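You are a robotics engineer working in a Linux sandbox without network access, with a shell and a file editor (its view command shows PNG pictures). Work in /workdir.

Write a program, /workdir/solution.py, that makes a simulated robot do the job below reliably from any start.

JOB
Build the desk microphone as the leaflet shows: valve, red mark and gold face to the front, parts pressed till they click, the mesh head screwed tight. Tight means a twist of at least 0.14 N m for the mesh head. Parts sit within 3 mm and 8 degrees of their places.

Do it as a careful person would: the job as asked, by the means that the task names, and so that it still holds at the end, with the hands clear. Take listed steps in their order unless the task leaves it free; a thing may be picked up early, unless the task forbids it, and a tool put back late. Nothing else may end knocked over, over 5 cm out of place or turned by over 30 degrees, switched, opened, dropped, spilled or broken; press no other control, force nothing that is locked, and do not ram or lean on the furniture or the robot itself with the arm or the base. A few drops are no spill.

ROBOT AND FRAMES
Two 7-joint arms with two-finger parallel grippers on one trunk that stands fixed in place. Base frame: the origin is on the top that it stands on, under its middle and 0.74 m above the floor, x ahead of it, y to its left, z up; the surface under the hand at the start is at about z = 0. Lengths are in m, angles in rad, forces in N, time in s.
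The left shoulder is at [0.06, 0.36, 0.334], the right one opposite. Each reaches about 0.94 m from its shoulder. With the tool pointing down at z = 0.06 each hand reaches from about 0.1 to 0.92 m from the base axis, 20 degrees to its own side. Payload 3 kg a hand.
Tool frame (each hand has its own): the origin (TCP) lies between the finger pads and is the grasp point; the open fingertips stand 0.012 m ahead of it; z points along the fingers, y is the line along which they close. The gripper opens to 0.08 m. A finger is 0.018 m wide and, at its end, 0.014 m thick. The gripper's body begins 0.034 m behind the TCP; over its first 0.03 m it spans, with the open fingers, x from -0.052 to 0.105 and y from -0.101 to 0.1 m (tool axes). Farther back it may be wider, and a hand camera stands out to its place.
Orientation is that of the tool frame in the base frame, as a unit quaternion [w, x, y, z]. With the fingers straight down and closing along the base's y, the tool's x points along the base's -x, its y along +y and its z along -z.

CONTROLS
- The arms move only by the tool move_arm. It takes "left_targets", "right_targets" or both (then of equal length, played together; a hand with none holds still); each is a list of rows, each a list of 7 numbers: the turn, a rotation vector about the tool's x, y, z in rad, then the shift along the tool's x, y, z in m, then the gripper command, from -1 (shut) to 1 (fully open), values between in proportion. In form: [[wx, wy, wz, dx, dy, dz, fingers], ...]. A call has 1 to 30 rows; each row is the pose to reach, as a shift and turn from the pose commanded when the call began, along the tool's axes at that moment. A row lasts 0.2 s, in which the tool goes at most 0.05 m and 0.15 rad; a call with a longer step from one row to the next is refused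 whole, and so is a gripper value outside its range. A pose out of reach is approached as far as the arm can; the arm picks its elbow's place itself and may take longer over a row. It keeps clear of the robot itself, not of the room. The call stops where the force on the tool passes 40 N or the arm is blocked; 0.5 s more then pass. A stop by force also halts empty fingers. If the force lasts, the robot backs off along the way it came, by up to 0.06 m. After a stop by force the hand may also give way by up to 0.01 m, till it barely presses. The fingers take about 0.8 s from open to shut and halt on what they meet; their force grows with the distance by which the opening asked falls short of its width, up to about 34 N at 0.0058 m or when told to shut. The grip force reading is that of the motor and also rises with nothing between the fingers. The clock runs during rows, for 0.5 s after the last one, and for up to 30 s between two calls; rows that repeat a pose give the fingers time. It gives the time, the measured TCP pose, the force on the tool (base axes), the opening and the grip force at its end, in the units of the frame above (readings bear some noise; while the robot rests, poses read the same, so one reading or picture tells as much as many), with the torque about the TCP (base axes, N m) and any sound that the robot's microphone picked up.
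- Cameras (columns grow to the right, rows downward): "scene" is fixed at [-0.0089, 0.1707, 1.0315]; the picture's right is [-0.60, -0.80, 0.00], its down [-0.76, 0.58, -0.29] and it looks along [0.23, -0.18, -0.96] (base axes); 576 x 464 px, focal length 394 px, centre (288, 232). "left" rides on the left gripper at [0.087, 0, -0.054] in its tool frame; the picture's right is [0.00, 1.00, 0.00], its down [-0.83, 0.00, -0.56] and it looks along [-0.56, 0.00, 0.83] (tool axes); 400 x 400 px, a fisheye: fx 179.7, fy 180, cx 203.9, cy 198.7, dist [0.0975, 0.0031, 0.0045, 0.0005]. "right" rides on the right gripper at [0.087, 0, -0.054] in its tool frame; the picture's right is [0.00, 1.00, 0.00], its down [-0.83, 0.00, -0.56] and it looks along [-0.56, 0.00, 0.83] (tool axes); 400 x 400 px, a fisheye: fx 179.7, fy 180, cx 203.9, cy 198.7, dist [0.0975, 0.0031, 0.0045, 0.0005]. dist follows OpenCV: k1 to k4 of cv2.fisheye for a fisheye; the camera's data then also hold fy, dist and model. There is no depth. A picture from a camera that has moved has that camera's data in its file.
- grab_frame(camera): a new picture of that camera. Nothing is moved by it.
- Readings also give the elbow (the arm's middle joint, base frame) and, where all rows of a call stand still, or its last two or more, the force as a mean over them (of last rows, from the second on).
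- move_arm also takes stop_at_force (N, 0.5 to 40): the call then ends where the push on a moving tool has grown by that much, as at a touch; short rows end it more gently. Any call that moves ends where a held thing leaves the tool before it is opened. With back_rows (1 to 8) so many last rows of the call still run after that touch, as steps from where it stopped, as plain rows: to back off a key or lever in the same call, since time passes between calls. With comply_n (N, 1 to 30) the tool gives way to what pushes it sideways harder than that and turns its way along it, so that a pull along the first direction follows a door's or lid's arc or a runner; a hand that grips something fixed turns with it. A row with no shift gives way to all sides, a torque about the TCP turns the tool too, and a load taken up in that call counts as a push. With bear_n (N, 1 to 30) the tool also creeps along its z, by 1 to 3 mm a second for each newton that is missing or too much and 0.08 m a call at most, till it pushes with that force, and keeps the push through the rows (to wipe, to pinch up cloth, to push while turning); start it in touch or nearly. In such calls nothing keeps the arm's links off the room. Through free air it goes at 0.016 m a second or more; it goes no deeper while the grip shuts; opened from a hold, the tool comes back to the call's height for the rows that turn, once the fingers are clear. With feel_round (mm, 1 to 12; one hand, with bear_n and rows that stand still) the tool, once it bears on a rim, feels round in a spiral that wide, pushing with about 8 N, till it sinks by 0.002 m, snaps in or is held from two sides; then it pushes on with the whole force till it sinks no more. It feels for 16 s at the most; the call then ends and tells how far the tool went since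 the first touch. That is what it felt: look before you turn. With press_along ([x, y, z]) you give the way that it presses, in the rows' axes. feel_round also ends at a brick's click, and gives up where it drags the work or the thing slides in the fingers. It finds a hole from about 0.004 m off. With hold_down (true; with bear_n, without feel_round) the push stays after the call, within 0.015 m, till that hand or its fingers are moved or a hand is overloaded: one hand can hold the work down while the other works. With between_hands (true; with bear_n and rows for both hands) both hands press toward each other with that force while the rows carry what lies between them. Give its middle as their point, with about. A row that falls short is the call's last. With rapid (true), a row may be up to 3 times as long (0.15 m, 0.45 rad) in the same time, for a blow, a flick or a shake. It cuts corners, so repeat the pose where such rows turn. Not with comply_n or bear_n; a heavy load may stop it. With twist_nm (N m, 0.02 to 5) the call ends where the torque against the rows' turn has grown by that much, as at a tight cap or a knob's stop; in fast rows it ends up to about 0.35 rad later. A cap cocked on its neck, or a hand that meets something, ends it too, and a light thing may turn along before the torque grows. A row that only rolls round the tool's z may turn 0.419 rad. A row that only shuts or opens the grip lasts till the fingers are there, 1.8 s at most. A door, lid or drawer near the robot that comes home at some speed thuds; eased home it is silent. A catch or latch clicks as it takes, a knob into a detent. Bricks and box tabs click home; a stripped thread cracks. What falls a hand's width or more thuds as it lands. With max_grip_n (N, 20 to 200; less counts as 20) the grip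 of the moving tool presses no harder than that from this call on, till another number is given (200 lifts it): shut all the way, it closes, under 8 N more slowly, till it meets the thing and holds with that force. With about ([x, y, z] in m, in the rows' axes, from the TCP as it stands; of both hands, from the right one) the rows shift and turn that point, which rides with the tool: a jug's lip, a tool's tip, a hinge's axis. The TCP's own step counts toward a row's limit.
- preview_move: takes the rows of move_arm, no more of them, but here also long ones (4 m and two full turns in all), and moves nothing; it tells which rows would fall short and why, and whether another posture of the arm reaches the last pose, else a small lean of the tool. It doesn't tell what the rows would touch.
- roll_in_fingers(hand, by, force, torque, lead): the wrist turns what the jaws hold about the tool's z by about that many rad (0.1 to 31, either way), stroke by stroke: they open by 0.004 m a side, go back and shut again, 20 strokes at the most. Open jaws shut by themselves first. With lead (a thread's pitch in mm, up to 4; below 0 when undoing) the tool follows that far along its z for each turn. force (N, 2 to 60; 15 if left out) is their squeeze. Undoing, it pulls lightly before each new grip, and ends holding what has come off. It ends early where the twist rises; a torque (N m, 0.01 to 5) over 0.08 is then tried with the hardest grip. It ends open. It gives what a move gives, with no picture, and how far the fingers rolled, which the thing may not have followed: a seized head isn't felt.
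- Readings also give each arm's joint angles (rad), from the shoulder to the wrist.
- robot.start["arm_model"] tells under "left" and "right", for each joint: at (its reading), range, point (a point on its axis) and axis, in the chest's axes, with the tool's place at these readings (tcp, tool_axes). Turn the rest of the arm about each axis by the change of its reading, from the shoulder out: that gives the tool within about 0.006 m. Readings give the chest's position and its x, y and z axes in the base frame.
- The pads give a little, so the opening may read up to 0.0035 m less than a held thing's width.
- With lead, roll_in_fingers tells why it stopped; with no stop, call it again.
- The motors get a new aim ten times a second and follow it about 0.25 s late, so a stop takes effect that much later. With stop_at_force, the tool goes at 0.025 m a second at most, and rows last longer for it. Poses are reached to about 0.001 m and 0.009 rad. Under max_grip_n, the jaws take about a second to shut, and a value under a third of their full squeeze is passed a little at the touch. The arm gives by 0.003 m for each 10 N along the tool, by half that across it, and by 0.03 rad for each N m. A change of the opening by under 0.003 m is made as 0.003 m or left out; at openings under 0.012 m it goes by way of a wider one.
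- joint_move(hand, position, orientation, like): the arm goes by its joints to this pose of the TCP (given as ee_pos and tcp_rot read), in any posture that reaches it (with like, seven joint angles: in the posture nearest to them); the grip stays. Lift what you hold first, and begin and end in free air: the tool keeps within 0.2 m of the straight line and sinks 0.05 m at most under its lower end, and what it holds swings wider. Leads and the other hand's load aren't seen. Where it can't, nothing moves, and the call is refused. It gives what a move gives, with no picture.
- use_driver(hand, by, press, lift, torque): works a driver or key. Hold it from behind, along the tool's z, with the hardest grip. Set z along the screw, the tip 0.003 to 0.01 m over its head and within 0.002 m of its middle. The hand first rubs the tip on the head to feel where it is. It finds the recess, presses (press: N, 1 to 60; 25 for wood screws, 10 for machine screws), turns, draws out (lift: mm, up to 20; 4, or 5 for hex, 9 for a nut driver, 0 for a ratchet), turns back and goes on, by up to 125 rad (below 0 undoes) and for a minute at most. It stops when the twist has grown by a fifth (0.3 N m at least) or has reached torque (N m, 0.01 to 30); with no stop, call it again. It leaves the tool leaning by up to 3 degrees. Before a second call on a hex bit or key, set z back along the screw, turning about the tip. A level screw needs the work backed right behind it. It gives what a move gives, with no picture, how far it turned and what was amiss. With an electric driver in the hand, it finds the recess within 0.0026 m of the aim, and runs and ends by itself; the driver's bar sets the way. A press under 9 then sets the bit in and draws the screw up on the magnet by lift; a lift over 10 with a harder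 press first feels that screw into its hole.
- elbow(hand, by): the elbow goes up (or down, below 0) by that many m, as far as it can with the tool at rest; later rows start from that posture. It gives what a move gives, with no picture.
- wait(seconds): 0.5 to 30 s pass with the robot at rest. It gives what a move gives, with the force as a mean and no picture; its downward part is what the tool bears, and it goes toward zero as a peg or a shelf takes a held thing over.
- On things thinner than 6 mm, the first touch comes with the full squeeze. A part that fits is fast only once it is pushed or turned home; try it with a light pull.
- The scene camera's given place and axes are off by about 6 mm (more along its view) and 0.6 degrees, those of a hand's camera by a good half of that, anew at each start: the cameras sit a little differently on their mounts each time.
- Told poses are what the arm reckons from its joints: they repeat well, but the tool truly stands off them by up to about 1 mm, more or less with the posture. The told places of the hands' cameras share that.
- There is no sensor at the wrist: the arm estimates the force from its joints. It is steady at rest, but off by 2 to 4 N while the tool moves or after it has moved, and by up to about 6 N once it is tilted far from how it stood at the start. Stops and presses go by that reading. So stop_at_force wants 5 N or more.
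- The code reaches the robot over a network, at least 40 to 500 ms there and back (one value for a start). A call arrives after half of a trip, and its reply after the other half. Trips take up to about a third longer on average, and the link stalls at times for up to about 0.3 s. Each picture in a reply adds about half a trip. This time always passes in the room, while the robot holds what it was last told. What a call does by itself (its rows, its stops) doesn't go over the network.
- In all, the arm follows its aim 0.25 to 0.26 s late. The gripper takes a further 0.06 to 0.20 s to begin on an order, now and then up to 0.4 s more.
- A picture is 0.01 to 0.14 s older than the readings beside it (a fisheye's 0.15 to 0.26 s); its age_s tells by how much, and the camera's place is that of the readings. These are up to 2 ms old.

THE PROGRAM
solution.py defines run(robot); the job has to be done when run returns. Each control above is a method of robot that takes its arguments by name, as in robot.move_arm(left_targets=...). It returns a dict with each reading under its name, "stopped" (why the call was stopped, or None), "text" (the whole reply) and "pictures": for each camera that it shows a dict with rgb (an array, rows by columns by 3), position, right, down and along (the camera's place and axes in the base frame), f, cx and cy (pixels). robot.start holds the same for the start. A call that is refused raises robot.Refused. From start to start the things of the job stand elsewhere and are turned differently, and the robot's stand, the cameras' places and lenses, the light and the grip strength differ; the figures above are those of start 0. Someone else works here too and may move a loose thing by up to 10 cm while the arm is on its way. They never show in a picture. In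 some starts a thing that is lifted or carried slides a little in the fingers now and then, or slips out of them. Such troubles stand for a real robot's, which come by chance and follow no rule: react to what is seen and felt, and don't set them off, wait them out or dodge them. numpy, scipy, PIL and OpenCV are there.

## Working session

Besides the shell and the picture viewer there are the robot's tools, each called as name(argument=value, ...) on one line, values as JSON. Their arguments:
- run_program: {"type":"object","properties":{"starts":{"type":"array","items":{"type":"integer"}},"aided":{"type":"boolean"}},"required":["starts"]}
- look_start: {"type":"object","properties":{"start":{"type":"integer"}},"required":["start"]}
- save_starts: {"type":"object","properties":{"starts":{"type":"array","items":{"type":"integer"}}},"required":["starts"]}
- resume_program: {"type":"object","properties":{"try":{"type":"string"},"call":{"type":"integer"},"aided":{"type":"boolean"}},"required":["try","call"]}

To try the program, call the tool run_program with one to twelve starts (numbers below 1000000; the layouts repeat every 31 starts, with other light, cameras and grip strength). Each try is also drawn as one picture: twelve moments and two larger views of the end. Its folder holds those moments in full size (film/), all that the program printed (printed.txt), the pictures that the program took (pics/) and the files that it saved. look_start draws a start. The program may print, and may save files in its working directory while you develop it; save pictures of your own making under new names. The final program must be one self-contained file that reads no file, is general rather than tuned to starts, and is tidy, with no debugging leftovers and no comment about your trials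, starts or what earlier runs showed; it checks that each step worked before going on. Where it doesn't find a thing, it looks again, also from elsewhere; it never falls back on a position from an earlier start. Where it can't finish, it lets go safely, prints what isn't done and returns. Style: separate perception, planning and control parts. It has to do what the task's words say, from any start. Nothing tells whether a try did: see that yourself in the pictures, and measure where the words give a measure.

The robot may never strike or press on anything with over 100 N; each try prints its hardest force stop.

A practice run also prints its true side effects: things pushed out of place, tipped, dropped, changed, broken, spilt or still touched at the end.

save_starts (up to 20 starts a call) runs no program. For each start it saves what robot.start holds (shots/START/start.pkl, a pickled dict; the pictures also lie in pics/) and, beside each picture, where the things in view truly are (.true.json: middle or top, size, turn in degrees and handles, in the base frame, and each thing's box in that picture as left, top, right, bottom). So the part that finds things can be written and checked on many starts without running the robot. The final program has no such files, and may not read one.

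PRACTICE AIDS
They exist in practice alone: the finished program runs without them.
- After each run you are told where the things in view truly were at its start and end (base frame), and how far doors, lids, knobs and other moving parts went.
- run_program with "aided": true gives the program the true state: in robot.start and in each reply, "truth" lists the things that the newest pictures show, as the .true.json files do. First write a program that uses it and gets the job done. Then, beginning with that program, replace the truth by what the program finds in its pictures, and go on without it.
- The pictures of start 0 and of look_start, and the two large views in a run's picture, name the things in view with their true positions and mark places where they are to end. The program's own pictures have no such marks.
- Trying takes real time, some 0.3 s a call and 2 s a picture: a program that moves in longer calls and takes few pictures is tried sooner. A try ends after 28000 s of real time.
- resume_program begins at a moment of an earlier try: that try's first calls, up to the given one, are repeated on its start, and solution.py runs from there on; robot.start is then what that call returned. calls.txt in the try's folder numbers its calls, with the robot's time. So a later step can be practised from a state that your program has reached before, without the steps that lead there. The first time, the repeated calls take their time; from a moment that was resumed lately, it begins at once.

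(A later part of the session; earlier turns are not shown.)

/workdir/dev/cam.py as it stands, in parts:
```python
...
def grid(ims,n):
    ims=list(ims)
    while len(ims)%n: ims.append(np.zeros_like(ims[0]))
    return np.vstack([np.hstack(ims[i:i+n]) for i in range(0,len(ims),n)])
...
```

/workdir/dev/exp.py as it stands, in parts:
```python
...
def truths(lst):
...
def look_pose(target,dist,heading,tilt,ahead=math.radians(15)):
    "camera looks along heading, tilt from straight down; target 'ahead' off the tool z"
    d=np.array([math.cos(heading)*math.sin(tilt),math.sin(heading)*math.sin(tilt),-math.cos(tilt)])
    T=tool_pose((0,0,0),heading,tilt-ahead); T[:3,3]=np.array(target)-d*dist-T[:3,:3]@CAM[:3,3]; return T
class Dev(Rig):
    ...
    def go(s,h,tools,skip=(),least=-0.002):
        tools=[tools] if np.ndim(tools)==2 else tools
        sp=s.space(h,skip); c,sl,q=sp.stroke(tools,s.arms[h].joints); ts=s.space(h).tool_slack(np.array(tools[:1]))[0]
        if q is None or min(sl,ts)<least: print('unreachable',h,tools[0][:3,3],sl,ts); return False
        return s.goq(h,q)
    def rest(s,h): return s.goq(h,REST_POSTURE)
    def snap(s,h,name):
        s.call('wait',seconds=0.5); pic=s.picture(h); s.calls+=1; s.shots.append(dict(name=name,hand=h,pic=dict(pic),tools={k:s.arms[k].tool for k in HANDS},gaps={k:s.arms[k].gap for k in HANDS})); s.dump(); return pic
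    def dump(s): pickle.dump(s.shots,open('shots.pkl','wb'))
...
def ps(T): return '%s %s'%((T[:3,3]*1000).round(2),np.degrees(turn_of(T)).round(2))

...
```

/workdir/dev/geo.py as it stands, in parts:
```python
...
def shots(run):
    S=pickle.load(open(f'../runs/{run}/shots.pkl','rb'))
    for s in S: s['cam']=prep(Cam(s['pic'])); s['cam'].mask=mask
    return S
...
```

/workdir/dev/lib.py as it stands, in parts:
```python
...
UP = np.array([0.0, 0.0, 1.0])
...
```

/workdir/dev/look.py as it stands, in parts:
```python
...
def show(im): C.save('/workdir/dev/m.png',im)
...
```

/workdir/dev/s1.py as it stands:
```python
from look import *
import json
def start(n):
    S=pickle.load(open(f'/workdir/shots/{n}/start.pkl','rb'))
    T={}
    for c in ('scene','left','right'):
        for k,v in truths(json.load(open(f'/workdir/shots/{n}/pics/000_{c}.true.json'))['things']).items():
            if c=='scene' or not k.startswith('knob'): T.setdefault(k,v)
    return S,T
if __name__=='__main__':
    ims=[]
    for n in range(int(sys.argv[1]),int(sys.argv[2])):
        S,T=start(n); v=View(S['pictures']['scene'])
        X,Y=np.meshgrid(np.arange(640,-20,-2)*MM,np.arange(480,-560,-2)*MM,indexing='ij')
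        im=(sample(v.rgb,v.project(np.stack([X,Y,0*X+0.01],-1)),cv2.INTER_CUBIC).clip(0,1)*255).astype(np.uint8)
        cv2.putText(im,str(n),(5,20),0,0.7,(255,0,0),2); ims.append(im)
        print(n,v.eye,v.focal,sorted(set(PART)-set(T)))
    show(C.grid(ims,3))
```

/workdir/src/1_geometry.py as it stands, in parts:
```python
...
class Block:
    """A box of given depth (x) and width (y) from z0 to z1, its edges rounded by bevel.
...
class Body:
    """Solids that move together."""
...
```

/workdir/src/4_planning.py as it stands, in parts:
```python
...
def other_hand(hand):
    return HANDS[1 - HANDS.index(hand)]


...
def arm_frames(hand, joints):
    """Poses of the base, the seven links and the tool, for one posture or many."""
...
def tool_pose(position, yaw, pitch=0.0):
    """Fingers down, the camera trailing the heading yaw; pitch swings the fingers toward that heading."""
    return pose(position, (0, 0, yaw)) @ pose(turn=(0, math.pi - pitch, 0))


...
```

View /workdir/dev/m.png

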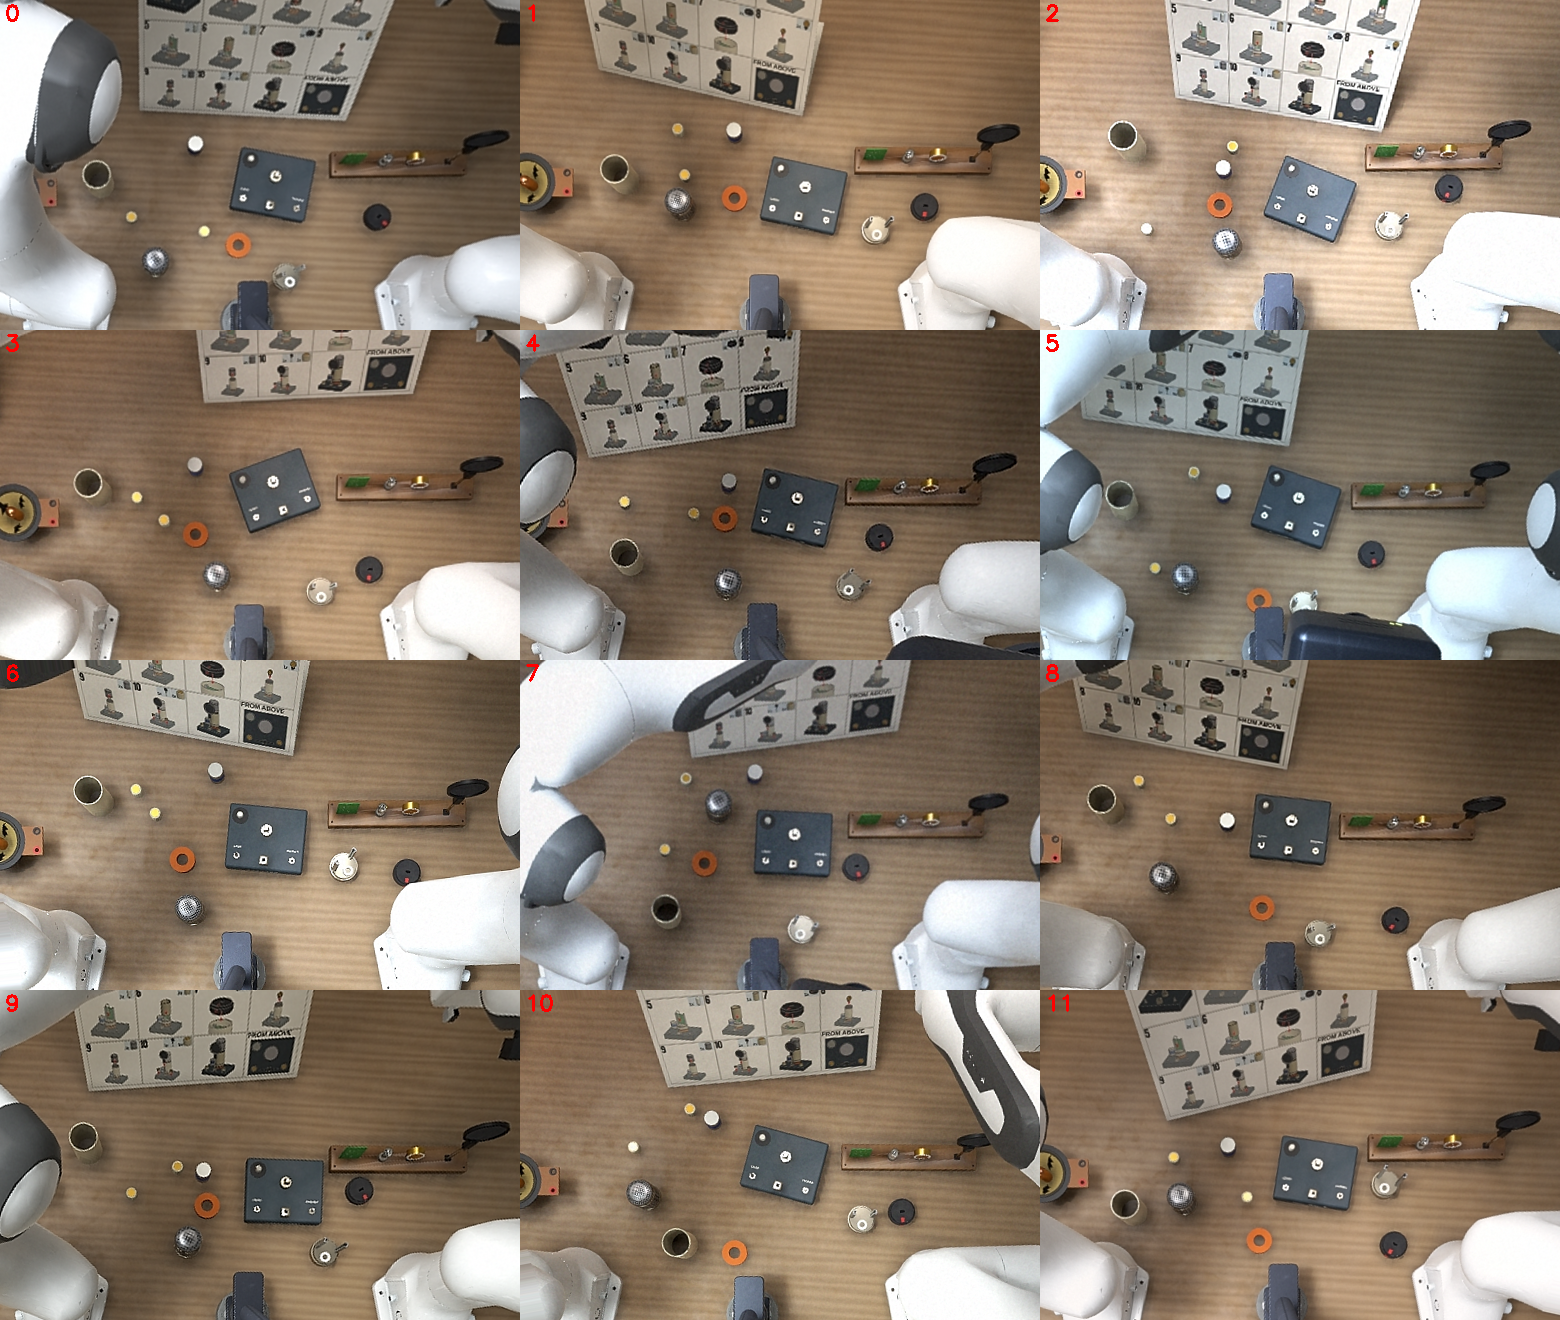

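```bash
cd /workdir/dev; cat > s2.py <<'E'
from s1 import *
for h in HANDS:
    F=arm_frames(h,REST_POSTURE); print(h,ps(F[TOOL]),F[TOOL][:3,2],F[4][:3,3],F[6][:3,3])
for n in range(31):
    S,T=start(n)
    print(n,np.round(S['left_ee_pos'],2),np.round(S['left_joint angles'],1),np.round(S['right_ee_pos'],2),np.round(S['right_joint angles'],1),np.round(S['pictures']['scene']['position'],2),round(T['valve'][1,3]+0.275,3))
E
python s2.py; cat t8.py; cat /workdir/runs/012_start9/calls.txt | tail -5 | cut -c1-200
```

```text
left [513.81 411.98 663.5 ] [  0.91 168.83 -16.72] [ 0.1776 -0.1955 -0.9645] [0.0497 0.4235 0.6542] [0.3905 0.4518 0.8473]
right [ 513.81 -411.98  663.5 ] [ -0.91 168.83  16.72] [ 0.1776  0.1955 -0.9645] [ 0.0497 -0.4235  0.6542] [ 0.3905 -0.4518  0.8473]
0 [0.65 0.13 0.34] [ 0.3  0.3  0.1  1.7 -0.   1.2  0.4] [ 0.45 -0.28  0.32] [ 0.1 -0.4  0.1  2.5  0.   1.   0.2] [-0.01  0.17  1.03] 0.0
1 [0.55 0.08 0.3 ] [ 0.5  0.1  0.1  2.  -0.   1.   0.5] [ 0.48 -0.41  0.36] [-0.1 -0.4  0.   2.4  0.   1.1 -0.1] [-0.06 -0.04  1.03] 0.0
2 [0.56 0.04 0.37] [ 0.4  0.1  0.1  1.8 -0.   1.2  0.6] [ 0.5  -0.42  0.3 ] [-0.2 -0.3  0.   2.5  0.   0.9 -0.1] [-0.05 -0.    1.06] 0.0
3 [0.55 0.05 0.36] [ 0.5  0.1  0.1  1.9 -0.   1.2  0.6] [ 0.42 -0.37  0.35] [-0.  -0.6 -0.   2.6 -0.   1.1 -0. ] [ 0.01 -0.01  1.03] 0.0
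4 [0.49 0.01 0.31] [ 0.6  0.   0.1  2.1 -0.   1.   0.7] [ 0.53 -0.39  0.37] [-0.1 -0.3  0.   2.3  0.   1.2 -0.1] [-0.09  0.08  1.06] 0.0
5 [0.53 0.08 0.39] [ 0.4 -0.   0.1  2.   0.   1.2  0.5] [ 0.53 -0.37  0.37] [-0.  -0.3  0.   2.2  0.   1.2 -0. ] [-0.18  0.09  1.4 ] 0.0
6 [0.48 0.04 0.37] [ 0.6 -0.1  0.1  2.1  0.   1.2  0.6] [ 0.57 -0.38  0.31] [-0.  -0.1  0.   2.2  0.   1.  -0. ] [-0.03 -0.08  1.09] 0.0
7 [0.49 0.01 0.37] [ 0.5 -0.   0.1  2.   0.   1.2  0.7] [ 0.53 -0.44  0.32] [-0.2 -0.2 -0.   2.3 -0.   1.  -0.2] [-0.14  0.09  1.4 ] 0.0
8 [0.54 0.17 0.33] [ 0.3 -0.1  0.1  2.2  0.   1.1  0.4] [ 0.63 -0.3   0.29] [ 0.1  0.1  0.   2.  -0.   1.   0.1] [-0.    0.07  1.03] 0.05
9 [0.48 0.05 0.38] [ 0.6 -0.1  0.1  2.1  0.   1.2  0.6] [ 0.42 -0.31  0.29] [ 0.1 -0.5  0.1  2.7  0.   1.   0.1] [-0.07  0.15  1.02] 0.0
10 [0.58 0.11 0.35] [ 0.4  0.1  0.1  1.9 -0.   1.1  0.4] [ 0.44 -0.35  0.32] [ 0.  -0.5  0.   2.6  0.   1.1  0. ] [ 0.07 -0.1   1.05] 0.0
11 [0.55 0.09 0.31] [ 0.4  0.1  0.1  2.1 -0.   1.   0.5] [ 0.43 -0.33  0.29] [ 0.  -0.5  0.1  2.7  0.   1.   0. ] [-0.03  0.05  1.01] 0.0
12 [0.57 0.13 0.29] [ 0.3  0.1  0.1  2.1 -0.   1.   0.4] [ 0.45 -0.3   0.36] [ 0.  -0.5  0.1  2.5  0.   1.2  0.1] [ 0.02 -0.16  1.01] 0.0
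13 [0.48 0.06 0.37] [ 0.2 -0.1  0.4  2.1  0.1  1.1  0.6] [ 0.6  -0.36  0.38] [ 0.  -0.1  0.   2.   0.   1.2  0. ] [-0.05  0.02  1.05] 0.0
14 [0.48 0.05 0.38] [ 0.5 -0.1  0.1  2.1  0.   1.2  0.6] [ 0.38 -0.39  0.36] [-0.1 -0.7 -0.   2.7 -0.   1.2 -0.1] [-0.08 -0.11  1.06] 0.0
15 [ 0.51 -0.03  0.34] [ 0.6  0.2  0.1  1.8 -0.   1.1  0.7] [ 0.45 -0.46  0.39] [-0.2 -0.5 -0.   2.4 -0.   1.2 -0.2] [-0.1  -0.02  0.88] -0.05
16 [0.57 0.06 0.29] [ 0.5  0.2  0.1  1.9 -0.   1.   0.5] [ 0.45 -0.4   0.31] [-0.1 -0.5  0.   2.6  0.   1.  -0.1] [-0.16 -0.01  1.37] 0.0
17 [ 0.48 -0.02  0.36] [ 0.7  0.   0.1  1.9 -0.   1.2  0.7] [ 0.38 -0.39  0.36] [-0.1 -0.8 -0.   2.7 -0.   1.2 -0.1] [ 0.03 -0.07  1.1 ] -0.05
18 [0.54 0.24 0.36] [ 0.1 -0.2  0.1  2.2  0.   1.1  0.2] [ 0.57 -0.28  0.31] [ 0.1 -0.1  0.   2.2  0.   1.   0.1] [-0.08  0.05  1.02] 0.05
19 [0.64 0.13 0.33] [ 0.3  0.2  0.1  1.8 -0.   1.1  0.4] [ 0.4  -0.39  0.37] [-0.  -0.7 -0.   2.6 -0.   1.2 -0.1] [-0.12 -0.07  1.03] 0.0
20 [0.58 0.03 0.37] [ 0.5  0.2  0.1  1.7 -0.   1.2  0.6] [ 0.42 -0.39  0.3 ] [-0.1 -0.5  0.   2.7  0.   1.  -0.1] [-0.18  0.07  1.34] 0.0
21 [0.53 0.02 0.37] [ 0.5  0.1  0.1  1.9 -0.   1.2  0.6] [ 0.48 -0.36  0.32] [-0.  -0.4  0.   2.5  0.   1.  -0. ] [0.13 0.82 0.33] 0.0
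22 [0.51 0.16 0.38] [ 0.3 -0.2  0.1  2.2  0.   1.2  0.4] [ 0.42 -0.32  0.37] [ 0.  -0.6  0.1  2.6  0.   1.2  0.1] [-0.    0.08  1.03] 0.0
23 [0.48 0.06 0.38] [ 0.5 -0.1  0.1  2.1  0.   1.2  0.6] [ 0.45 -0.27  0.34] [ 0.1 -0.5  0.1  2.5  0.1  1.1  0.2] [0.25 0.72 0.65] 0.0
24 [0.58 0.01 0.39] [ 0.5  0.2  0.1  1.7 -0.   1.3  0.6] [ 0.55 -0.42  0.37] [-0.1 -0.2 -0.   2.2 -0.   1.1 -0.1] [-0.15 -0.14  1.06] 0.0
25 [ 0.6  -0.    0.34] [ 0.5  0.3  0.1  1.7 -0.   1.2  0.6] [ 0.39 -0.48  0.39] [-0.3 -0.7 -0.   2.5 -0.   1.3 -0.3] [-0.11  0.2   1.4 ] -0.05
26 [0.55 0.09 0.33] [ 0.4  0.   0.1  2.  -0.   1.1  0.5] [ 0.53 -0.42  0.38] [-0.1 -0.3 -0.   2.2  0.   1.2 -0.1] [-0.04 -0.12  1.07] 0.0
27 [0.54 0.   0.39] [ 0.6  0.1  0.1  1.8 -0.   1.3  0.6] [ 0.42 -0.35  0.31] [-0.  -0.6  0.   2.7  0.   1.   0. ] [-0.3   0.22  0.8 ] 0.0
28 [0.56 0.05 0.31] [ 0.4  0.1  0.1  2.  -0.   1.1  0.6] [ 0.49 -0.5   0.33] [-0.3 -0.3  0.   2.4  0.   1.  -0.3] [ 0.02 -0.11  1.09] 0.0
29 [0.62 0.19 0.34] [ 0.2  0.1  0.1  1.9 -0.   1.1  0.3] [ 0.52 -0.36  0.31] [ 0.  -0.2  0.   2.4  0.   1.   0. ] [-0.07 -0.01  1.03] 0.0
30 [0.55 0.08 0.35] [ 0.4  0.   0.1  2.  -0.   1.1  0.5] [ 0.5  -0.37  0.33] [-0.1 -0.3  0.   2.4  0.   1.1 -0. ] [0.01 0.04 1.05] 0.0
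from exp import *
import json
for k in eval(sys.argv[1]):
    P=truths(json.load(open(f'../shots/{k}/pics/000_scene.true.json'))['things'])
    for c in('left','right'):
        for n,T in truths(json.load(open(f'../shots/{k}/pics/000_{c}.true.json'))['things']).items():
            if not n.startswith('knob'): P.setdefault(n,T)
    if len(P)<14: print(k,'missing',set(HULL)-set(P))
    R=room(P); out=[]; t=time.time()
    for n in 'ring can frame board valve sleeve plate capsule head knob1 knob2 screen'.split():
        if n not in P: continue
        part=PART[n]; seat=P['foot']@pose(np.array(part.seat)*MM); res=[]
        for h in HANDS:
            a=Space(h,R+[Body(HULL[m],T) for m,T in P.items()],REST_POSTURE,pick_opening(part))
            b=Space(h,R+[Body(HULL[m],T) for m,T in P.items() if m!=n],REST_POSTURE,release_opening(part))
            res.append((*plan_transfer(part,P[n],seat,a,b,(0.05,part.entry*MM+0.03)),h))
        c,tk,st,h=min(res,key=lambda r:r[0])
        if tk is None: out.append(f'{n}:NONE')
        else:
            pitch=math.degrees(math.asin(tk.low[2,0]))
            out.append(f'{n}:{h[0]}{-pitch:.0f}/{c:.1f}/{tk.slack*1000:.0f},{st.slack*1000:.0f}')
        P[n]=seat
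    print(k,' '.join(out),'%.0fs'%(time.time()-t),flush=True)
419 636.9 s grab_frame
420 638.7 s move_arm
421 640.1 s move_arm
422 641.2 s wait
423 641.3 s grab_frame
```

```bash
cd /workdir/dev; python -c "
from s1 import *
show(C.grid([cv2.imread(f'../shots/{n}/pics/000_scene.png')[...,::-1] for n in (21,23,27,15)],2))"
```

```text
(no output)
```

View /workdir/dev/m.png

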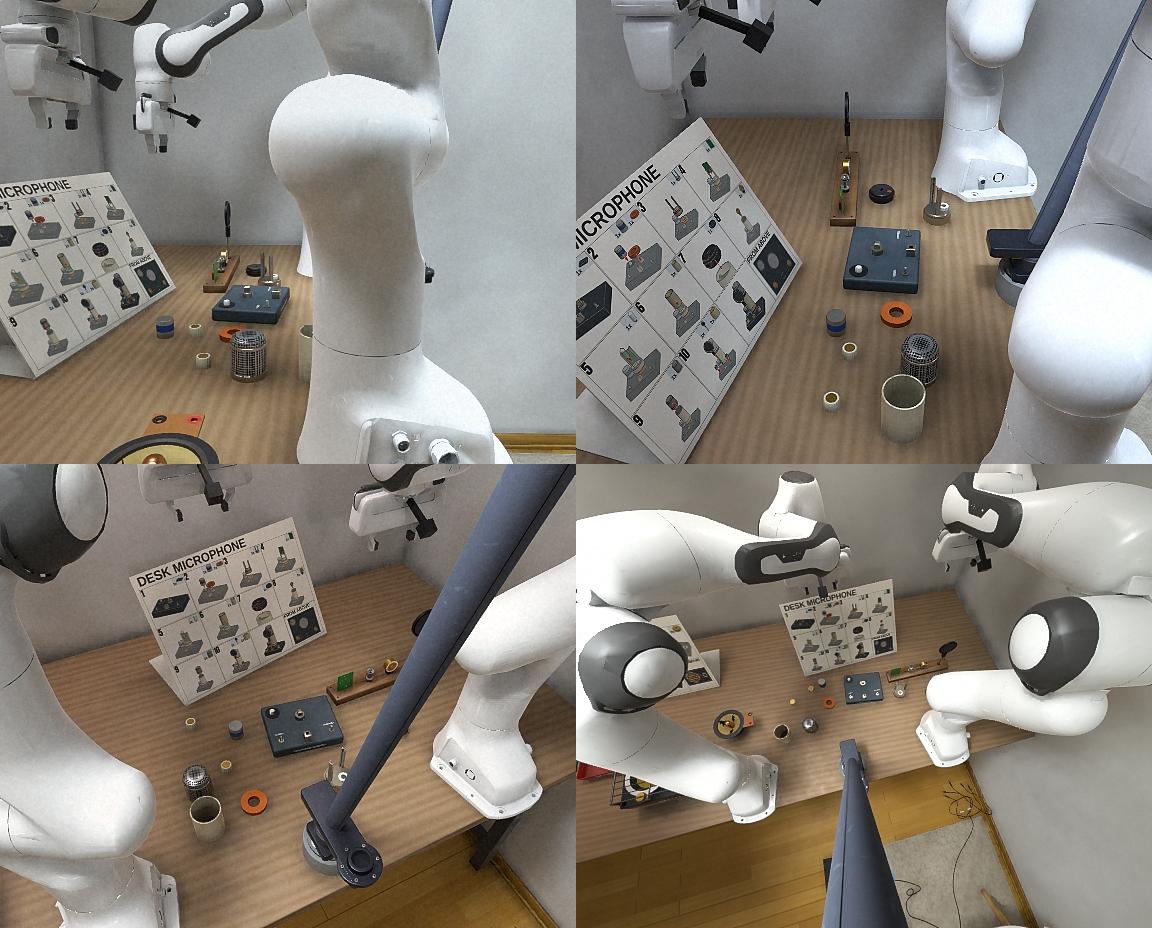

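```bash
cd /workdir; cat > solution.py <<'E'
import sys; sys.path.insert(0,'/workdir/dev')
from exp import *
LOOKS=((0,25,.16,20),(70,25,.16,25),(140,20,.14,15),(70,10,.2,5),(-30,35,.14,30))
def run(robot):
    P=truths(robot.start['truth']); d=Dev(robot,P)
    all_truth=list(robot.start['truth'])
    d.room=d.room+[Body([Block(250,0,0,90,400,900)])]
    for h,y in (('right',-0.22),('left',0.18)):
        d.go(h,tool_pose((0.24,y,0.31),0,0)); d.snap(h,'over')
    foot=P['foot'][:3,3]+UP*0.028
    for h,s in (('left',-1),('right',1)):
        d.rest(other_hand(h))
        for hd,tilt,dist,ahead in LOOKS:
            if d.go(h,look_pose(foot,dist+0.03,math.radians(hd*s),math.radians(tilt),math.radians(ahead))): d.snap(h,'cal')
    pickle.dump(all_truth,open('truth.pkl','wb'))
E
python - <<'E'
import sys; sys.path.insert(0,'/workdir/dev')
from exp import *
for hd,tilt,dist,ahead in ((0,25,.16,20),(70,25,.16,25),(140,20,.14,15),(70,10,.2,5),(-30,35,.14,30)):
    print(look_pose((0.26,-0.06,0.028),dist+0.03,math.radians(hd),math.radians(tilt),math.radians(ahead))[:3,3])
E
```

```text
[ 0.2711 -0.06    0.154 ]
[ 0.2623 -0.0537  0.1462]
[ 0.2345 -0.0386  0.1415]
[ 0.2776 -0.0117  0.2083]
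[ 0.2547 -0.0569  0.121 ]
```

run_program(starts=[31,36,37,46,48,52,54,56,39,42,58,35], aided=true)

```text
start 31: the program ran to its end; ended at 56 s after 41 calls; force stops 0; side effects: none; picture: runs/014_start31/film.png
truly, at the start (base frame, m): microphone foot middle [0.274, -0.057, 0.025], turned -102.0 degrees; damper ring middle [0.155, 0.012, 0.005], turned -91.0 degrees; green amplifier board middle [0.32, -0.21, 0.036], turned -90.0 degrees; body sleeve middle [0.284, 0.291, 0.035], turned -117.0 degrees; transformer can middle [0.355, 0.098, 0.016], turned -99.0 degrees; microphone frame middle [0.089, -0.082, 0.041], turned -71.0 degrees; glass valve middle [0.315, -0.275, 0.038], turned -90.0 degrees; head plate middle [0.208, -0.268, 0.011], turned -51.0 degrees; gold capsule middle [0.315, -0.33, 0.037], turned -90.0 degrees; mesh head middle [0.121, 0.18, 0.032], turned -54.0 degrees; cream knob middle [0.183, 0.081, 0.009], turned -75.0 degrees; cream knob middle [0.214, 0.228, 0.009], turned -123.0 degrees; pop screen middle [0.315, -0.405, 0.091], turned -90.0 degrees; microphone leaflet middle [0.517, -0.006, 0.133], turned -94.0 degrees
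truly, at the end (base frame, m): microphone foot middle [0.274, -0.057, 0.025], turned -102.0 degrees; damper ring middle [0.155, 0.012, 0.005], turned -91.0 degrees; green amplifier board middle [0.32, -0.21, 0.036], turned -90.0 degrees; body sleeve middle [0.284, 0.291, 0.035], turned -117.0 degrees; transformer can middle [0.355, 0.098, 0.016], turned -99.0 degrees; microphone frame middle [0.089, -0.082, 0.041], turned -71.0 degrees; glass valve middle [0.315, -0.275, 0.038], turned -90.0 degrees; head plate middle [0.208, -0.268, 0.011], turned -51.0 degrees; gold capsule middle [0.315, -0.33, 0.037], turned -90.0 degrees; mesh head middle [0.121, 0.18, 0.032], turned -54.0 degrees; cream knob middle [0.183, 0.081, 0.009], turned -75.0 degrees; cream knob middle [0.214, 0.228, 0.009], turned -123.0 degrees; pop screen middle [0.315, -0.405, 0.091], turned -90.0 degrees; microphone leaflet middle [0.517, -0.006, 0.133], turned -94.0 degrees

start 36: the program ran to its end; ended at 61 s after 41 calls; force stops 0; side effects: none; picture: runs/014_start36/film.png
truly, at the start (base frame, m): microphone foot middle [0.291, -0.062, 0.025], turned -109.0 degrees; damper ring middle [0.106, 0.013, 0.005], turned -72.0 degrees; green amplifier board middle [0.32, -0.21, 0.036], turned -90.0 degrees; body sleeve middle [0.299, 0.283, 0.035], turned -115.0 degrees; transformer can middle [0.318, 0.083, 0.016], turned -59.0 degrees; microphone frame middle [0.094, -0.074, 0.041], turned -71.0 degrees; glass valve middle [0.315, -0.275, 0.038], turned -90.0 degrees; head plate middle [0.197, -0.214, 0.011], turned -81.0 degrees; gold capsule middle [0.315, -0.33, 0.037], turned -90.0 degrees; mesh head middle [0.147, 0.161, 0.032], turned -91.0 degrees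; cream knob middle [0.363, 0.142, 0.009], turned -113.0 degrees; cream knob middle [0.171, 0.222, 0.009], turned -114.0 degrees; pop screen middle [0.315, -0.405, 0.091], turned -90.0 degrees; microphone leaflet middle [0.543, 0.145, 0.133], turned -98.0 degrees
truly, at the end (base frame, m): microphone foot middle [0.291, -0.062, 0.025], turned -109.0 degrees; damper ring middle [0.106, 0.013, 0.005], turned -72.0 degrees; green amplifier board middle [0.32, -0.21, 0.036], turned -90.0 degrees; body sleeve middle [0.299, 0.283, 0.035], turned -115.0 degrees; transformer can middle [0.318, 0.083, 0.016], turned -59.0 degrees; microphone frame middle [0.094, -0.074, 0.041], turned -71.0 degrees; glass valve middle [0.315, -0.275, 0.038], turned -90.0 degrees; head plate middle [0.197, -0.214, 0.011], turned -81.0 degrees; gold capsule middle [0.315, -0.33, 0.037], turned -90.0 degrees; mesh head middle [0.147, 0.161, 0.032], turned -91.0 degrees; cream knob middle [0.363, 0.142, 0.009], turned -113.0 degrees; cream knob middle [0.171, 0.222, 0.009], turned -114.0 degrees; pop screen middle [0.315, -0.405, 0.091], turned -90.0 degrees; microphone leaflet middle [0.543, 0.145, 0.133], turned -98.0 degrees

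start 37: the program ran to its end; ended at 72 s after 41 calls; force stops 0; side effects: none; picture: runs/014_start37/film.png
truly, at the start (base frame, m): microphone foot middle [0.265, -0.053, 0.025], turned -96.0 degrees; damper ring middle [0.229, 0.114, 0.005], turned -84.0 degrees; green amplifier board middle [0.32, -0.21, 0.036], turned -90.0 degrees; body sleeve middle [0.344, 0.279, 0.035], turned -103.0 degrees; transformer can middle [0.396, 0.045, 0.016], turned -80.0 degrees; microphone frame middle [0.21, -0.204, 0.041], turned -54.0 degrees; glass valve middle [0.315, -0.275, 0.038], turned -90.0 degrees; head plate middle [0.199, -0.33, 0.011], turned -97.0 degrees; gold capsule middle [0.315, -0.33, 0.037], turned -90.0 degrees; mesh head middle [0.126, 0.095, 0.032], turned -59.0 degrees; cream knob middle [0.318, 0.166, 0.009], turned -114.0 degrees; cream knob middle [0.365, 0.203, 0.009], turned -99.0 degrees; pop screen middle [0.315, -0.405, 0.091], turned -90.0 degrees; microphone leaflet middle [0.567, 0.083, 0.133], turned -100.0 degrees
truly, at the end (base frame, m): microphone foot middle [0.265, -0.053, 0.025], turned -96.0 degrees; damper ring middle [0.229, 0.114, 0.005], turned -84.0 degrees; green amplifier board middle [0.32, -0.21, 0.036], turned -90.0 degrees; body sleeve middle [0.344, 0.279, 0.035], turned -103.0 degrees; transformer can middle [0.396, 0.045, 0.016], turned -80.0 degrees; microphone frame middle [0.21, -0.204, 0.041], turned -54.0 degrees; glass valve middle [0.315, -0.275, 0.038], turned -90.0 degrees; head plate middle [0.199, -0.33, 0.011], turned -97.0 degrees; gold capsule middle [0.315, -0.33, 0.037], turned -90.0 degrees; mesh head middle [0.126, 0.095, 0.032], turned -59.0 degrees; cream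 knob middle [0.318, 0.166, 0.009], turned -114.0 degrees; cream knob middle [0.365, 0.203, 0.009], turned -99.0 degrees; pop screen middle [0.315, -0.405, 0.091], turned -90.0 degrees; microphone leaflet middle [0.567, 0.083, 0.133], turned -100.0 degrees

start 46: the program ran to its end; ended at 75 s after 41 calls; force stops 0; side effects: none; picture: runs/014_start46/film.png
truly, at the start (base frame, m): microphone foot middle [0.289, -0.113, 0.025], turned -98.0 degrees; damper ring middle [0.263, 0.036, 0.005], turned -79.0 degrees; green amplifier board middle [0.32, -0.26, 0.036], turned -90.0 degrees; body sleeve middle [0.171, 0.221, 0.035], turned -96.0 degrees; transformer can middle [0.353, 0.047, 0.016], turned -65.0 degrees; microphone frame middle [0.237, -0.255, 0.041], turned -106.0 degrees; glass valve middle [0.315, -0.325, 0.038], turned -90.0 degrees; head plate middle [0.202, -0.384, 0.011], turned -124.0 degrees; gold capsule middle [0.315, -0.38, 0.037], turned -90.0 degrees; mesh head middle [0.181, 0.123, 0.032], turned -100.0 degrees; cream knob middle [0.341, 0.096, 0.009], turned -63.0 degrees; cream knob middle [0.301, 0.177, 0.009], turned -107.0 degrees; pop screen middle [0.315, -0.455, 0.091], turned -90.0 degrees; microphone leaflet middle [0.516, -0.092, 0.133], turned -87.0 degrees
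truly, at the end (base frame, m): microphone foot middle [0.289, -0.113, 0.025], turned -98.0 degrees; damper ring middle [0.263, 0.036, 0.005], turned -79.0 degrees; green amplifier board middle [0.32, -0.26, 0.036], turned -90.0 degrees; body sleeve middle [0.171, 0.221, 0.035], turned -96.0 degrees; transformer can middle [0.353, 0.047, 0.016], turned -65.0 degrees; microphone frame middle [0.237, -0.255, 0.041], turned -106.0 degrees; glass valve middle [0.315, -0.325, 0.038], turned -90.0 degrees; head plate middle [0.202, -0.384, 0.011], turned -124.0 degrees; gold capsule middle [0.315, -0.38, 0.037], turned -90.0 degrees; mesh head middle [0.181, 0.123, 0.032], turned -100.0 degrees; cream knob middle [0.341, 0.096, 0.009], turned -63.0 degrees; cream knob middle [0.301, 0.177, 0.009], turned -107.0 degrees; pop screen middle [0.315, -0.455, 0.091], turned -90.0 degrees; microphone leaflet middle [0.516, -0.092, 0.133], turned -87.0 degrees

start 48: the program ran to its end; ended at 56 s after 41 calls; force stops 0; side effects: none; picture: runs/014_start48/film.png
truly, at the start (base frame, m): microphone foot middle [0.302, -0.116, 0.025], turned -74.0 degrees; damper ring middle [0.161, -0.071, 0.005], turned -69.0 degrees; green amplifier board middle [0.32, -0.26, 0.036], turned -90.0 degrees; body sleeve middle [0.141, 0.217, 0.035], turned -75.0 degrees; transformer can middle [0.323, 0.009, 0.016], turned -100.0 degrees; microphone frame middle [0.169, -0.272, 0.041], turned -83.0 degrees; glass valve middle [0.315, -0.325, 0.038], turned -90.0 degrees; head plate middle [0.191, -0.361, 0.011], turned -74.0 degrees; gold capsule middle [0.315, -0.38, 0.037], turned -90.0 degrees; mesh head middle [0.107, 0.036, 0.032], turned -127.0 degrees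; cream knob middle [0.243, 0.032, 0.009], turned -83.0 degrees; cream knob middle [0.187, 0.055, 0.009], turned -103.0 degrees; pop screen middle [0.315, -0.455, 0.091], turned -90.0 degrees; microphone leaflet middle [0.593, 0.051, 0.133], turned -94.0 degrees
truly, at the end (base frame, m): microphone foot middle [0.302, -0.116, 0.025], turned -74.0 degrees; damper ring middle [0.161, -0.071, 0.005], turned -69.0 degrees; green amplifier board middle [0.32, -0.26, 0.036], turned -90.0 degrees; body sleeve middle [0.141, 0.217, 0.035], turned -75.0 degrees; transformer can middle [0.323, 0.009, 0.016], turned -100.0 degrees; microphone frame middle [0.169, -0.272, 0.041], turned -83.0 degrees; glass valve middle [0.315, -0.325, 0.038], turned -90.0 degrees; head plate middle [0.191, -0.361, 0.011], turned -74.0 degrees; gold capsule middle [0.315, -0.38, 0.037], turned -90.0 degrees; mesh head middle [0.107, 0.036, 0.032], turned -127.0 degrees; cream knob middle [0.243, 0.032, 0.009], turned -83.0 degrees; cream knob middle [0.187, 0.055, 0.009], turned -103.0 degrees; pop screen middle [0.315, -0.455, 0.091], turned -90.0 degrees; microphone leaflet middle [0.593, 0.051, 0.133], turned -94.0 degrees

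start 52: the program ran to its end; ended at 62 s after 41 calls; force stops 0; side effects: none; picture: runs/014_start52/film.png
truly, at the start (base frame, m): microphone foot middle [0.219, -0.074, 0.025], turned -99.0 degrees; damper ring middle [0.24, 0.057, 0.005], turned -90.0 degrees; green amplifier board middle [0.32, -0.21, 0.036], turned -90.0 degrees; body sleeve middle [0.102, 0.19, 0.035], turned -105.0 degrees; transformer can middle [0.361, 0.052, 0.016], turned -115.0 degrees; microphone frame middle [0.194, -0.212, 0.041], turned -56.0 degrees; glass valve middle [0.315, -0.275, 0.038], turned -90.0 degrees; head plate middle [0.234, -0.325, 0.011], turned -62.0 degrees; gold capsule middle [0.315, -0.33, 0.037], turned -90.0 degrees; mesh head middle [0.201, 0.185, 0.032], turned -79.0 degrees; cream knob middle [0.309, 0.051, 0.009], turned -106.0 degrees; cream knob middle [0.272, 0.163, 0.009], turned -125.0 degrees; pop screen middle [0.315, -0.405, 0.091], turned -90.0 degrees; microphone leaflet middle [0.548, -0.016, 0.133], turned -103.0 degrees
truly, at the end (base frame, m): microphone foot middle [0.219, -0.074, 0.025], turned -99.0 degrees; damper ring middle [0.24, 0.057, 0.005], turned -90.0 degrees; green amplifier board middle [0.32, -0.21, 0.036], turned -90.0 degrees; body sleeve middle [0.102, 0.19, 0.035], turned -105.0 degrees; transformer can middle [0.361, 0.052, 0.016], turned -115.0 degrees; microphone frame middle [0.194, -0.212, 0.041], turned -56.0 degrees; glass valve middle [0.315, -0.275, 0.038], turned -90.0 degrees; head plate middle [0.234, -0.325, 0.011], turned -62.0 degrees; gold capsule middle [0.315, -0.33, 0.037], turned -90.0 degrees; mesh head middle [0.201, 0.185, 0.032], turned -79.0 degrees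; cream knob middle [0.309, 0.051, 0.009], turned -106.0 degrees; cream knob middle [0.272, 0.163, 0.009], turned -125.0 degrees; pop screen middle [0.315, -0.405, 0.091], turned -90.0 degrees; microphone leaflet middle [0.548, -0.016, 0.133], turned -103.0 degrees

start 54: the program ran to its end; ended at 59 s after 41 calls; force stops 0; side effects: none; picture: runs/014_start54/film.png
truly, at the start (base frame, m): microphone foot middle [0.237, -0.061, 0.025], turned -95.0 degrees; damper ring middle [0.218, 0.067, 0.005], turned -105.0 degrees; green amplifier board middle [0.32, -0.21, 0.036], turned -90.0 degrees; body sleeve middle [0.215, 0.268, 0.035], turned -70.0 degrees; transformer can middle [0.311, 0.098, 0.016], turned -67.0 degrees; microphone frame middle [0.132, -0.207, 0.041], turned -77.0 degrees; glass valve middle [0.315, -0.275, 0.038], turned -90.0 degrees; head plate middle [0.24, -0.279, 0.011], turned -113.0 degrees; gold capsule middle [0.315, -0.33, 0.037], turned -90.0 degrees; mesh head middle [0.189, 0.181, 0.032], turned -112.0 degrees; cream knob middle [0.288, 0.149, 0.009], turned -86.0 degrees; cream knob middle [0.309, 0.239, 0.009], turned -64.0 degrees; pop screen middle [0.315, -0.405, 0.091], turned -90.0 degrees; microphone leaflet middle [0.527, 0.12, 0.133], turned -105.0 degrees
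truly, at the end (base frame, m): microphone foot middle [0.237, -0.061, 0.025], turned -95.0 degrees; damper ring middle [0.218, 0.067, 0.005], turned -105.0 degrees; green amplifier board middle [0.32, -0.21, 0.036], turned -90.0 degrees; body sleeve middle [0.215, 0.268, 0.035], turned -70.0 degrees; transformer can middle [0.311, 0.098, 0.016], turned -67.0 degrees; microphone frame middle [0.132, -0.207, 0.041], turned -77.0 degrees; glass valve middle [0.315, -0.275, 0.038], turned -90.0 degrees; head plate middle [0.24, -0.279, 0.011], turned -113.0 degrees; gold capsule middle [0.315, -0.33, 0.037], turned -90.0 degrees; mesh head middle [0.189, 0.181, 0.032], turned -112.0 degrees; cream knob middle [0.288, 0.149, 0.009], turned -86.0 degrees; cream knob middle [0.309, 0.239, 0.009], turned -64.0 degrees; pop screen middle [0.315, -0.405, 0.091], turned -90.0 degrees; microphone leaflet middle [0.527, 0.12, 0.133], turned -105.0 degrees

start 56: the program ran to its end; ended at 57 s after 41 calls; force stops 0; side effects: none; picture: runs/014_start56/film.png
truly, at the start (base frame, m): microphone foot middle [0.265, -0.094, 0.025], turned -84.0 degrees; damper ring middle [0.093, -0.064, 0.005], turned -88.0 degrees; green amplifier board middle [0.32, -0.26, 0.036], turned -90.0 degrees; body sleeve middle [0.173, 0.254, 0.035], turned -122.0 degrees; transformer can middle [0.432, -0.089, 0.016], turned -79.0 degrees; microphone frame middle [0.098, -0.224, 0.041], turned -108.0 degrees; glass valve middle [0.315, -0.325, 0.038], turned -90.0 degrees; head plate middle [0.197, -0.348, 0.011], turned -92.0 degrees; gold capsule middle [0.315, -0.38, 0.037], turned -90.0 degrees; mesh head middle [0.114, 0.048, 0.032], turned -95.0 degrees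; cream knob middle [0.295, 0.06, 0.009], turned -98.0 degrees; cream knob middle [0.244, 0.19, 0.009], turned -72.0 degrees; pop screen middle [0.315, -0.455, 0.091], turned -90.0 degrees; microphone leaflet middle [0.589, -0.058, 0.133], turned -95.0 degrees
truly, at the end (base frame, m): microphone foot middle [0.265, -0.094, 0.025], turned -84.0 degrees; damper ring middle [0.093, -0.064, 0.005], turned -88.0 degrees; green amplifier board middle [0.32, -0.26, 0.036], turned -90.0 degrees; body sleeve middle [0.173, 0.254, 0.035], turned -122.0 degrees; transformer can middle [0.432, -0.089, 0.016], turned -79.0 degrees; microphone frame middle [0.098, -0.224, 0.041], turned -108.0 degrees; glass valve middle [0.315, -0.325, 0.038], turned -90.0 degrees; head plate middle [0.197, -0.348, 0.011], turned -92.0 degrees; gold capsule middle [0.315, -0.38, 0.037], turned -90.0 degrees; mesh head middle [0.114, 0.048, 0.032], turned -95.0 degrees; cream knob middle [0.295, 0.06, 0.009], turned -98.0 degrees; cream knob middle [0.244, 0.19, 0.009], turned -72.0 degrees; pop screen middle [0.315, -0.455, 0.091], turned -90.0 degrees; microphone leaflet middle [0.589, -0.058, 0.133], turned -95.0 degrees

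start 39: the program ran to its end; ended at 62 s after 41 calls; force stops 0; side effects: none; picture: runs/014_start39/film.png
truly, at the start (base frame, m): microphone foot middle [0.306, -0.024, 0.025], turned -96.0 degrees; damper ring middle [0.15, 0.031, 0.005], turned -88.0 degrees; green amplifier board middle [0.32, -0.16, 0.036], turned -90.0 degrees; body sleeve middle [0.346, 0.339, 0.035], turned -76.0 degrees; transformer can middle [0.319, 0.102, 0.016], turned -63.0 degrees; microphone frame middle [0.098, -0.083, 0.041], turned -83.0 degrees; glass valve middle [0.315, -0.225, 0.038], turned -90.0 degrees; head plate middle [0.126, -0.238, 0.011], turned -125.0 degrees; gold capsule middle [0.315, -0.28, 0.037], turned -90.0 degrees; mesh head middle [0.205, 0.225, 0.032], turned -109.0 degrees; cream knob middle [0.327, 0.215, 0.009], turned -73.0 degrees; cream knob middle [0.402, 0.279, 0.009], turned -90.0 degrees; pop screen middle [0.315, -0.355, 0.091], turned -90.0 degrees; microphone leaflet middle [0.563, 0.172, 0.133], turned -100.0 degrees
truly, at the end (base frame, m): microphone foot middle [0.306, -0.024, 0.025], turned -96.0 degrees; damper ring middle [0.15, 0.031, 0.005], turned -88.0 degrees; green amplifier board middle [0.32, -0.16, 0.036], turned -90.0 degrees; body sleeve middle [0.346, 0.339, 0.035], turned -76.0 degrees; transformer can middle [0.319, 0.102, 0.016], turned -63.0 degrees; microphone frame middle [0.098, -0.083, 0.041], turned -83.0 degrees; glass valve middle [0.315, -0.225, 0.038], turned -90.0 degrees; head plate middle [0.126, -0.238, 0.011], turned -125.0 degrees; gold capsule middle [0.315, -0.28, 0.037], turned -90.0 degrees; mesh head middle [0.205, 0.225, 0.032], turned -109.0 degrees;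 cream knob middle [0.327, 0.215, 0.009], turned -73.0 degrees; cream knob middle [0.402, 0.279, 0.009], turned -90.0 degrees; pop screen middle [0.315, -0.355, 0.091], turned -90.0 degrees; microphone leaflet middle [0.563, 0.172, 0.133], turned -100.0 degrees
posture off [ 0.3584  0.0036 -0.3601  0.0003 -0.0132  0.0001  0.007 ]
posture off [ 0.5125  0.0036 -0.5148  0.0009 -0.0046 -0.0012 -0.    ]

start 42: the program ran to its end; ended at 57 s after 41 calls; force stops 0; side effects: none; picture: runs/014_start42/film.png
truly, at the start (base frame, m): microphone foot middle [0.263, -0.068, 0.025], turned -99.0 degrees; damper ring middle [0.132, 0.043, 0.005], turned -106.0 degrees; green amplifier board middle [0.32, -0.21, 0.036], turned -90.0 degrees; body sleeve middle [0.191, 0.297, 0.035], turned -92.0 degrees; transformer can middle [0.315, 0.104, 0.016], turned -101.0 degrees; microphone frame middle [0.241, -0.208, 0.041], turned -113.0 degrees; glass valve middle [0.315, -0.275, 0.038], turned -90.0 degrees; head plate middle [0.121, -0.225, 0.011], turned -122.0 degrees; gold capsule middle [0.315, -0.33, 0.037], turned -90.0 degrees; mesh head middle [0.211, 0.195, 0.032], turned -102.0 degrees; cream knob middle [0.218, 0.067, 0.009], turned -114.0 degrees; cream knob middle [0.297, 0.213, 0.009], turned -109.0 degrees; pop screen middle [0.315, -0.405, 0.091], turned -90.0 degrees; microphone leaflet middle [0.517, 0.046, 0.133], turned -76.0 degrees
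truly, at the end (base frame, m): microphone foot middle [0.263, -0.068, 0.025], turned -99.0 degrees; damper ring middle [0.132, 0.043, 0.005], turned -106.0 degrees; green amplifier board middle [0.32, -0.21, 0.036], turned -90.0 degrees; body sleeve middle [0.191, 0.297, 0.035], turned -92.0 degrees; transformer can middle [0.315, 0.104, 0.016], turned -101.0 degrees; microphone frame middle [0.241, -0.208, 0.041], turned -113.0 degrees; glass valve middle [0.315, -0.275, 0.038], turned -90.0 degrees; head plate middle [0.121, -0.225, 0.011], turned -122.0 degrees; gold capsule middle [0.315, -0.33, 0.037], turned -90.0 degrees; mesh head middle [0.211, 0.195, 0.032], turned -102.0 degrees; cream knob middle [0.218, 0.067, 0.009], turned -114.0 degrees; cream knob middle [0.297, 0.213, 0.009], turned -109.0 degrees; pop screen middle [0.315, -0.405, 0.091], turned -90.0 degrees; microphone leaflet middle [0.517, 0.046, 0.133], turned -76.0 degrees

start 58: the program ran to its end; ended at 59 s after 41 calls; force stops 0; side effects: none; picture: runs/014_start58/film.png
truly, at the start (base frame, m): microphone foot middle [0.266, -0.073, 0.025], turned -100.0 degrees; damper ring middle [0.141, 0.089, 0.005], turned -69.0 degrees; green amplifier board middle [0.32, -0.21, 0.036], turned -90.0 degrees; body sleeve middle [0.129, 0.181, 0.035], turned -63.0 degrees; transformer can middle [0.312, 0.059, 0.016], turned -101.0 degrees; microphone frame middle [0.116, -0.079, 0.041], turned -64.0 degrees; glass valve middle [0.315, -0.275, 0.038], turned -90.0 degrees; head plate middle [0.178, -0.259, 0.011], turned -114.0 degrees; gold capsule middle [0.315, -0.33, 0.037], turned -90.0 degrees; mesh head middle [0.212, 0.174, 0.032], turned -101.0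 degrees; cream knob middle [0.238, 0.108, 0.009], turned -76.0 degrees; cream knob middle [0.377, 0.139, 0.009], turned -59.0 degrees; pop screen middle [0.315, -0.405, 0.091], turned -90.0 degrees; microphone leaflet middle [0.573, -0.052, 0.133], turned -78.0 degrees
truly, at the end (base frame, m): microphone foot middle [0.266, -0.073, 0.025], turned -100.0 degrees; damper ring middle [0.141, 0.089, 0.005], turned -69.0 degrees; green amplifier board middle [0.32, -0.21, 0.036], turned -90.0 degrees; body sleeve middle [0.129, 0.181, 0.035], turned -63.0 degrees; transformer can middle [0.312, 0.059, 0.016], turned -101.0 degrees; microphone frame middle [0.116, -0.079, 0.041], turned -64.0 degrees; glass valve middle [0.315, -0.275, 0.038], turned -90.0 degrees; head plate middle [0.178, -0.259, 0.011], turned -114.0 degrees; gold capsule middle [0.315, -0.33, 0.037], turned -90.0 degrees; mesh head middle [0.212, 0.174, 0.032], turned -101.0 degrees; cream knob middle [0.238, 0.108, 0.009], turned -76.0 degrees; cream knob middle [0.377, 0.139, 0.009], turned -59.0 degrees; pop screen middle [0.315, -0.405, 0.091], turned -90.0 degrees; microphone leaflet middle [0.573, -0.052, 0.133], turned -78.0 degrees

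start 35: the program ran to its end; ended at 58 s after 41 calls; force stops 0; side effects: none; picture: runs/014_start35/film.png
truly, at the start (base frame, m): microphone foot middle [0.28, -0.071, 0.025], turned -103.0 degrees; damper ring middle [0.261, 0.068, 0.005], turned -98.0 degrees; green amplifier board middle [0.32, -0.21, 0.036], turned -90.0 degrees; body sleeve middle [0.174, 0.259, 0.035], turned -117.0 degrees; transformer can middle [0.328, 0.06, 0.016], turned -63.0 degrees; microphone frame middle [0.124, -0.183, 0.041], turned -122.0 degrees; glass valve middle [0.315, -0.275, 0.038], turned -90.0 degrees; head plate middle [0.223, -0.243, 0.011], turned -75.0 degrees; gold capsule middle [0.315, -0.33, 0.037], turned -90.0 degrees; mesh head middle [0.125, 0.062, 0.032], turned -108.0 degrees; cream knob middle [0.268, 0.13, 0.009], turned -97.0 degrees; cream knob middle [0.291, 0.268, 0.009], turned -68.0 degrees; pop screen middle [0.315, -0.405, 0.091], turned -90.0 degrees; microphone leaflet middle [0.511, 0.149, 0.133], turned -81.0 degrees
truly, at the end (base frame, m): microphone foot middle [0.28, -0.071, 0.025], turned -103.0 degrees; damper ring middle [0.261, 0.068, 0.005], turned -98.0 degrees; green amplifier board middle [0.32, -0.21, 0.036], turned -90.0 degrees; body sleeve middle [0.174, 0.259, 0.035], turned -117.0 degrees; transformer can middle [0.328, 0.06, 0.016], turned -63.0 degrees; microphone frame middle [0.124, -0.183, 0.041], turned -122.0 degrees; glass valve middle [0.315, -0.275, 0.038], turned -90.0 degrees; head plate middle [0.223, -0.243, 0.011], turned -75.0 degrees; gold capsule middle [0.315, -0.33, 0.037], turned -90.0 degrees; mesh head middle [0.125, 0.062, 0.032], turned -108.0 degrees;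 cream knob middle [0.268, 0.13, 0.009], turned -97.0 degrees; cream knob middle [0.291, 0.268, 0.009], turned -68.0 degrees; pop screen middle [0.315, -0.405, 0.091], turned -90.0 degrees; microphone leaflet middle [0.511, 0.149, 0.133], turned -81.0 degrees
```

```bash
cd /workdir/dev; cat > d1.py <<'E'
from look import *
import glob
RUNS=sorted(glob.glob('/workdir/runs/014_*'))
def load(r):
    S=pickle.load(open(r+'/shots.pkl','rb')); P=truths(pickle.load(open(r+'/truth.pkl','rb'))); return S,P
if __name__=='__main__':
    ims=[]
    for r in RUNS[:6]:
        S,P=load(r); ims+=[S[0]['pic']['rgb'],S[1]['pic']['rgb']]
    show(C.grid(ims,4))
E
python d1.py
```

```text
(no output)
```

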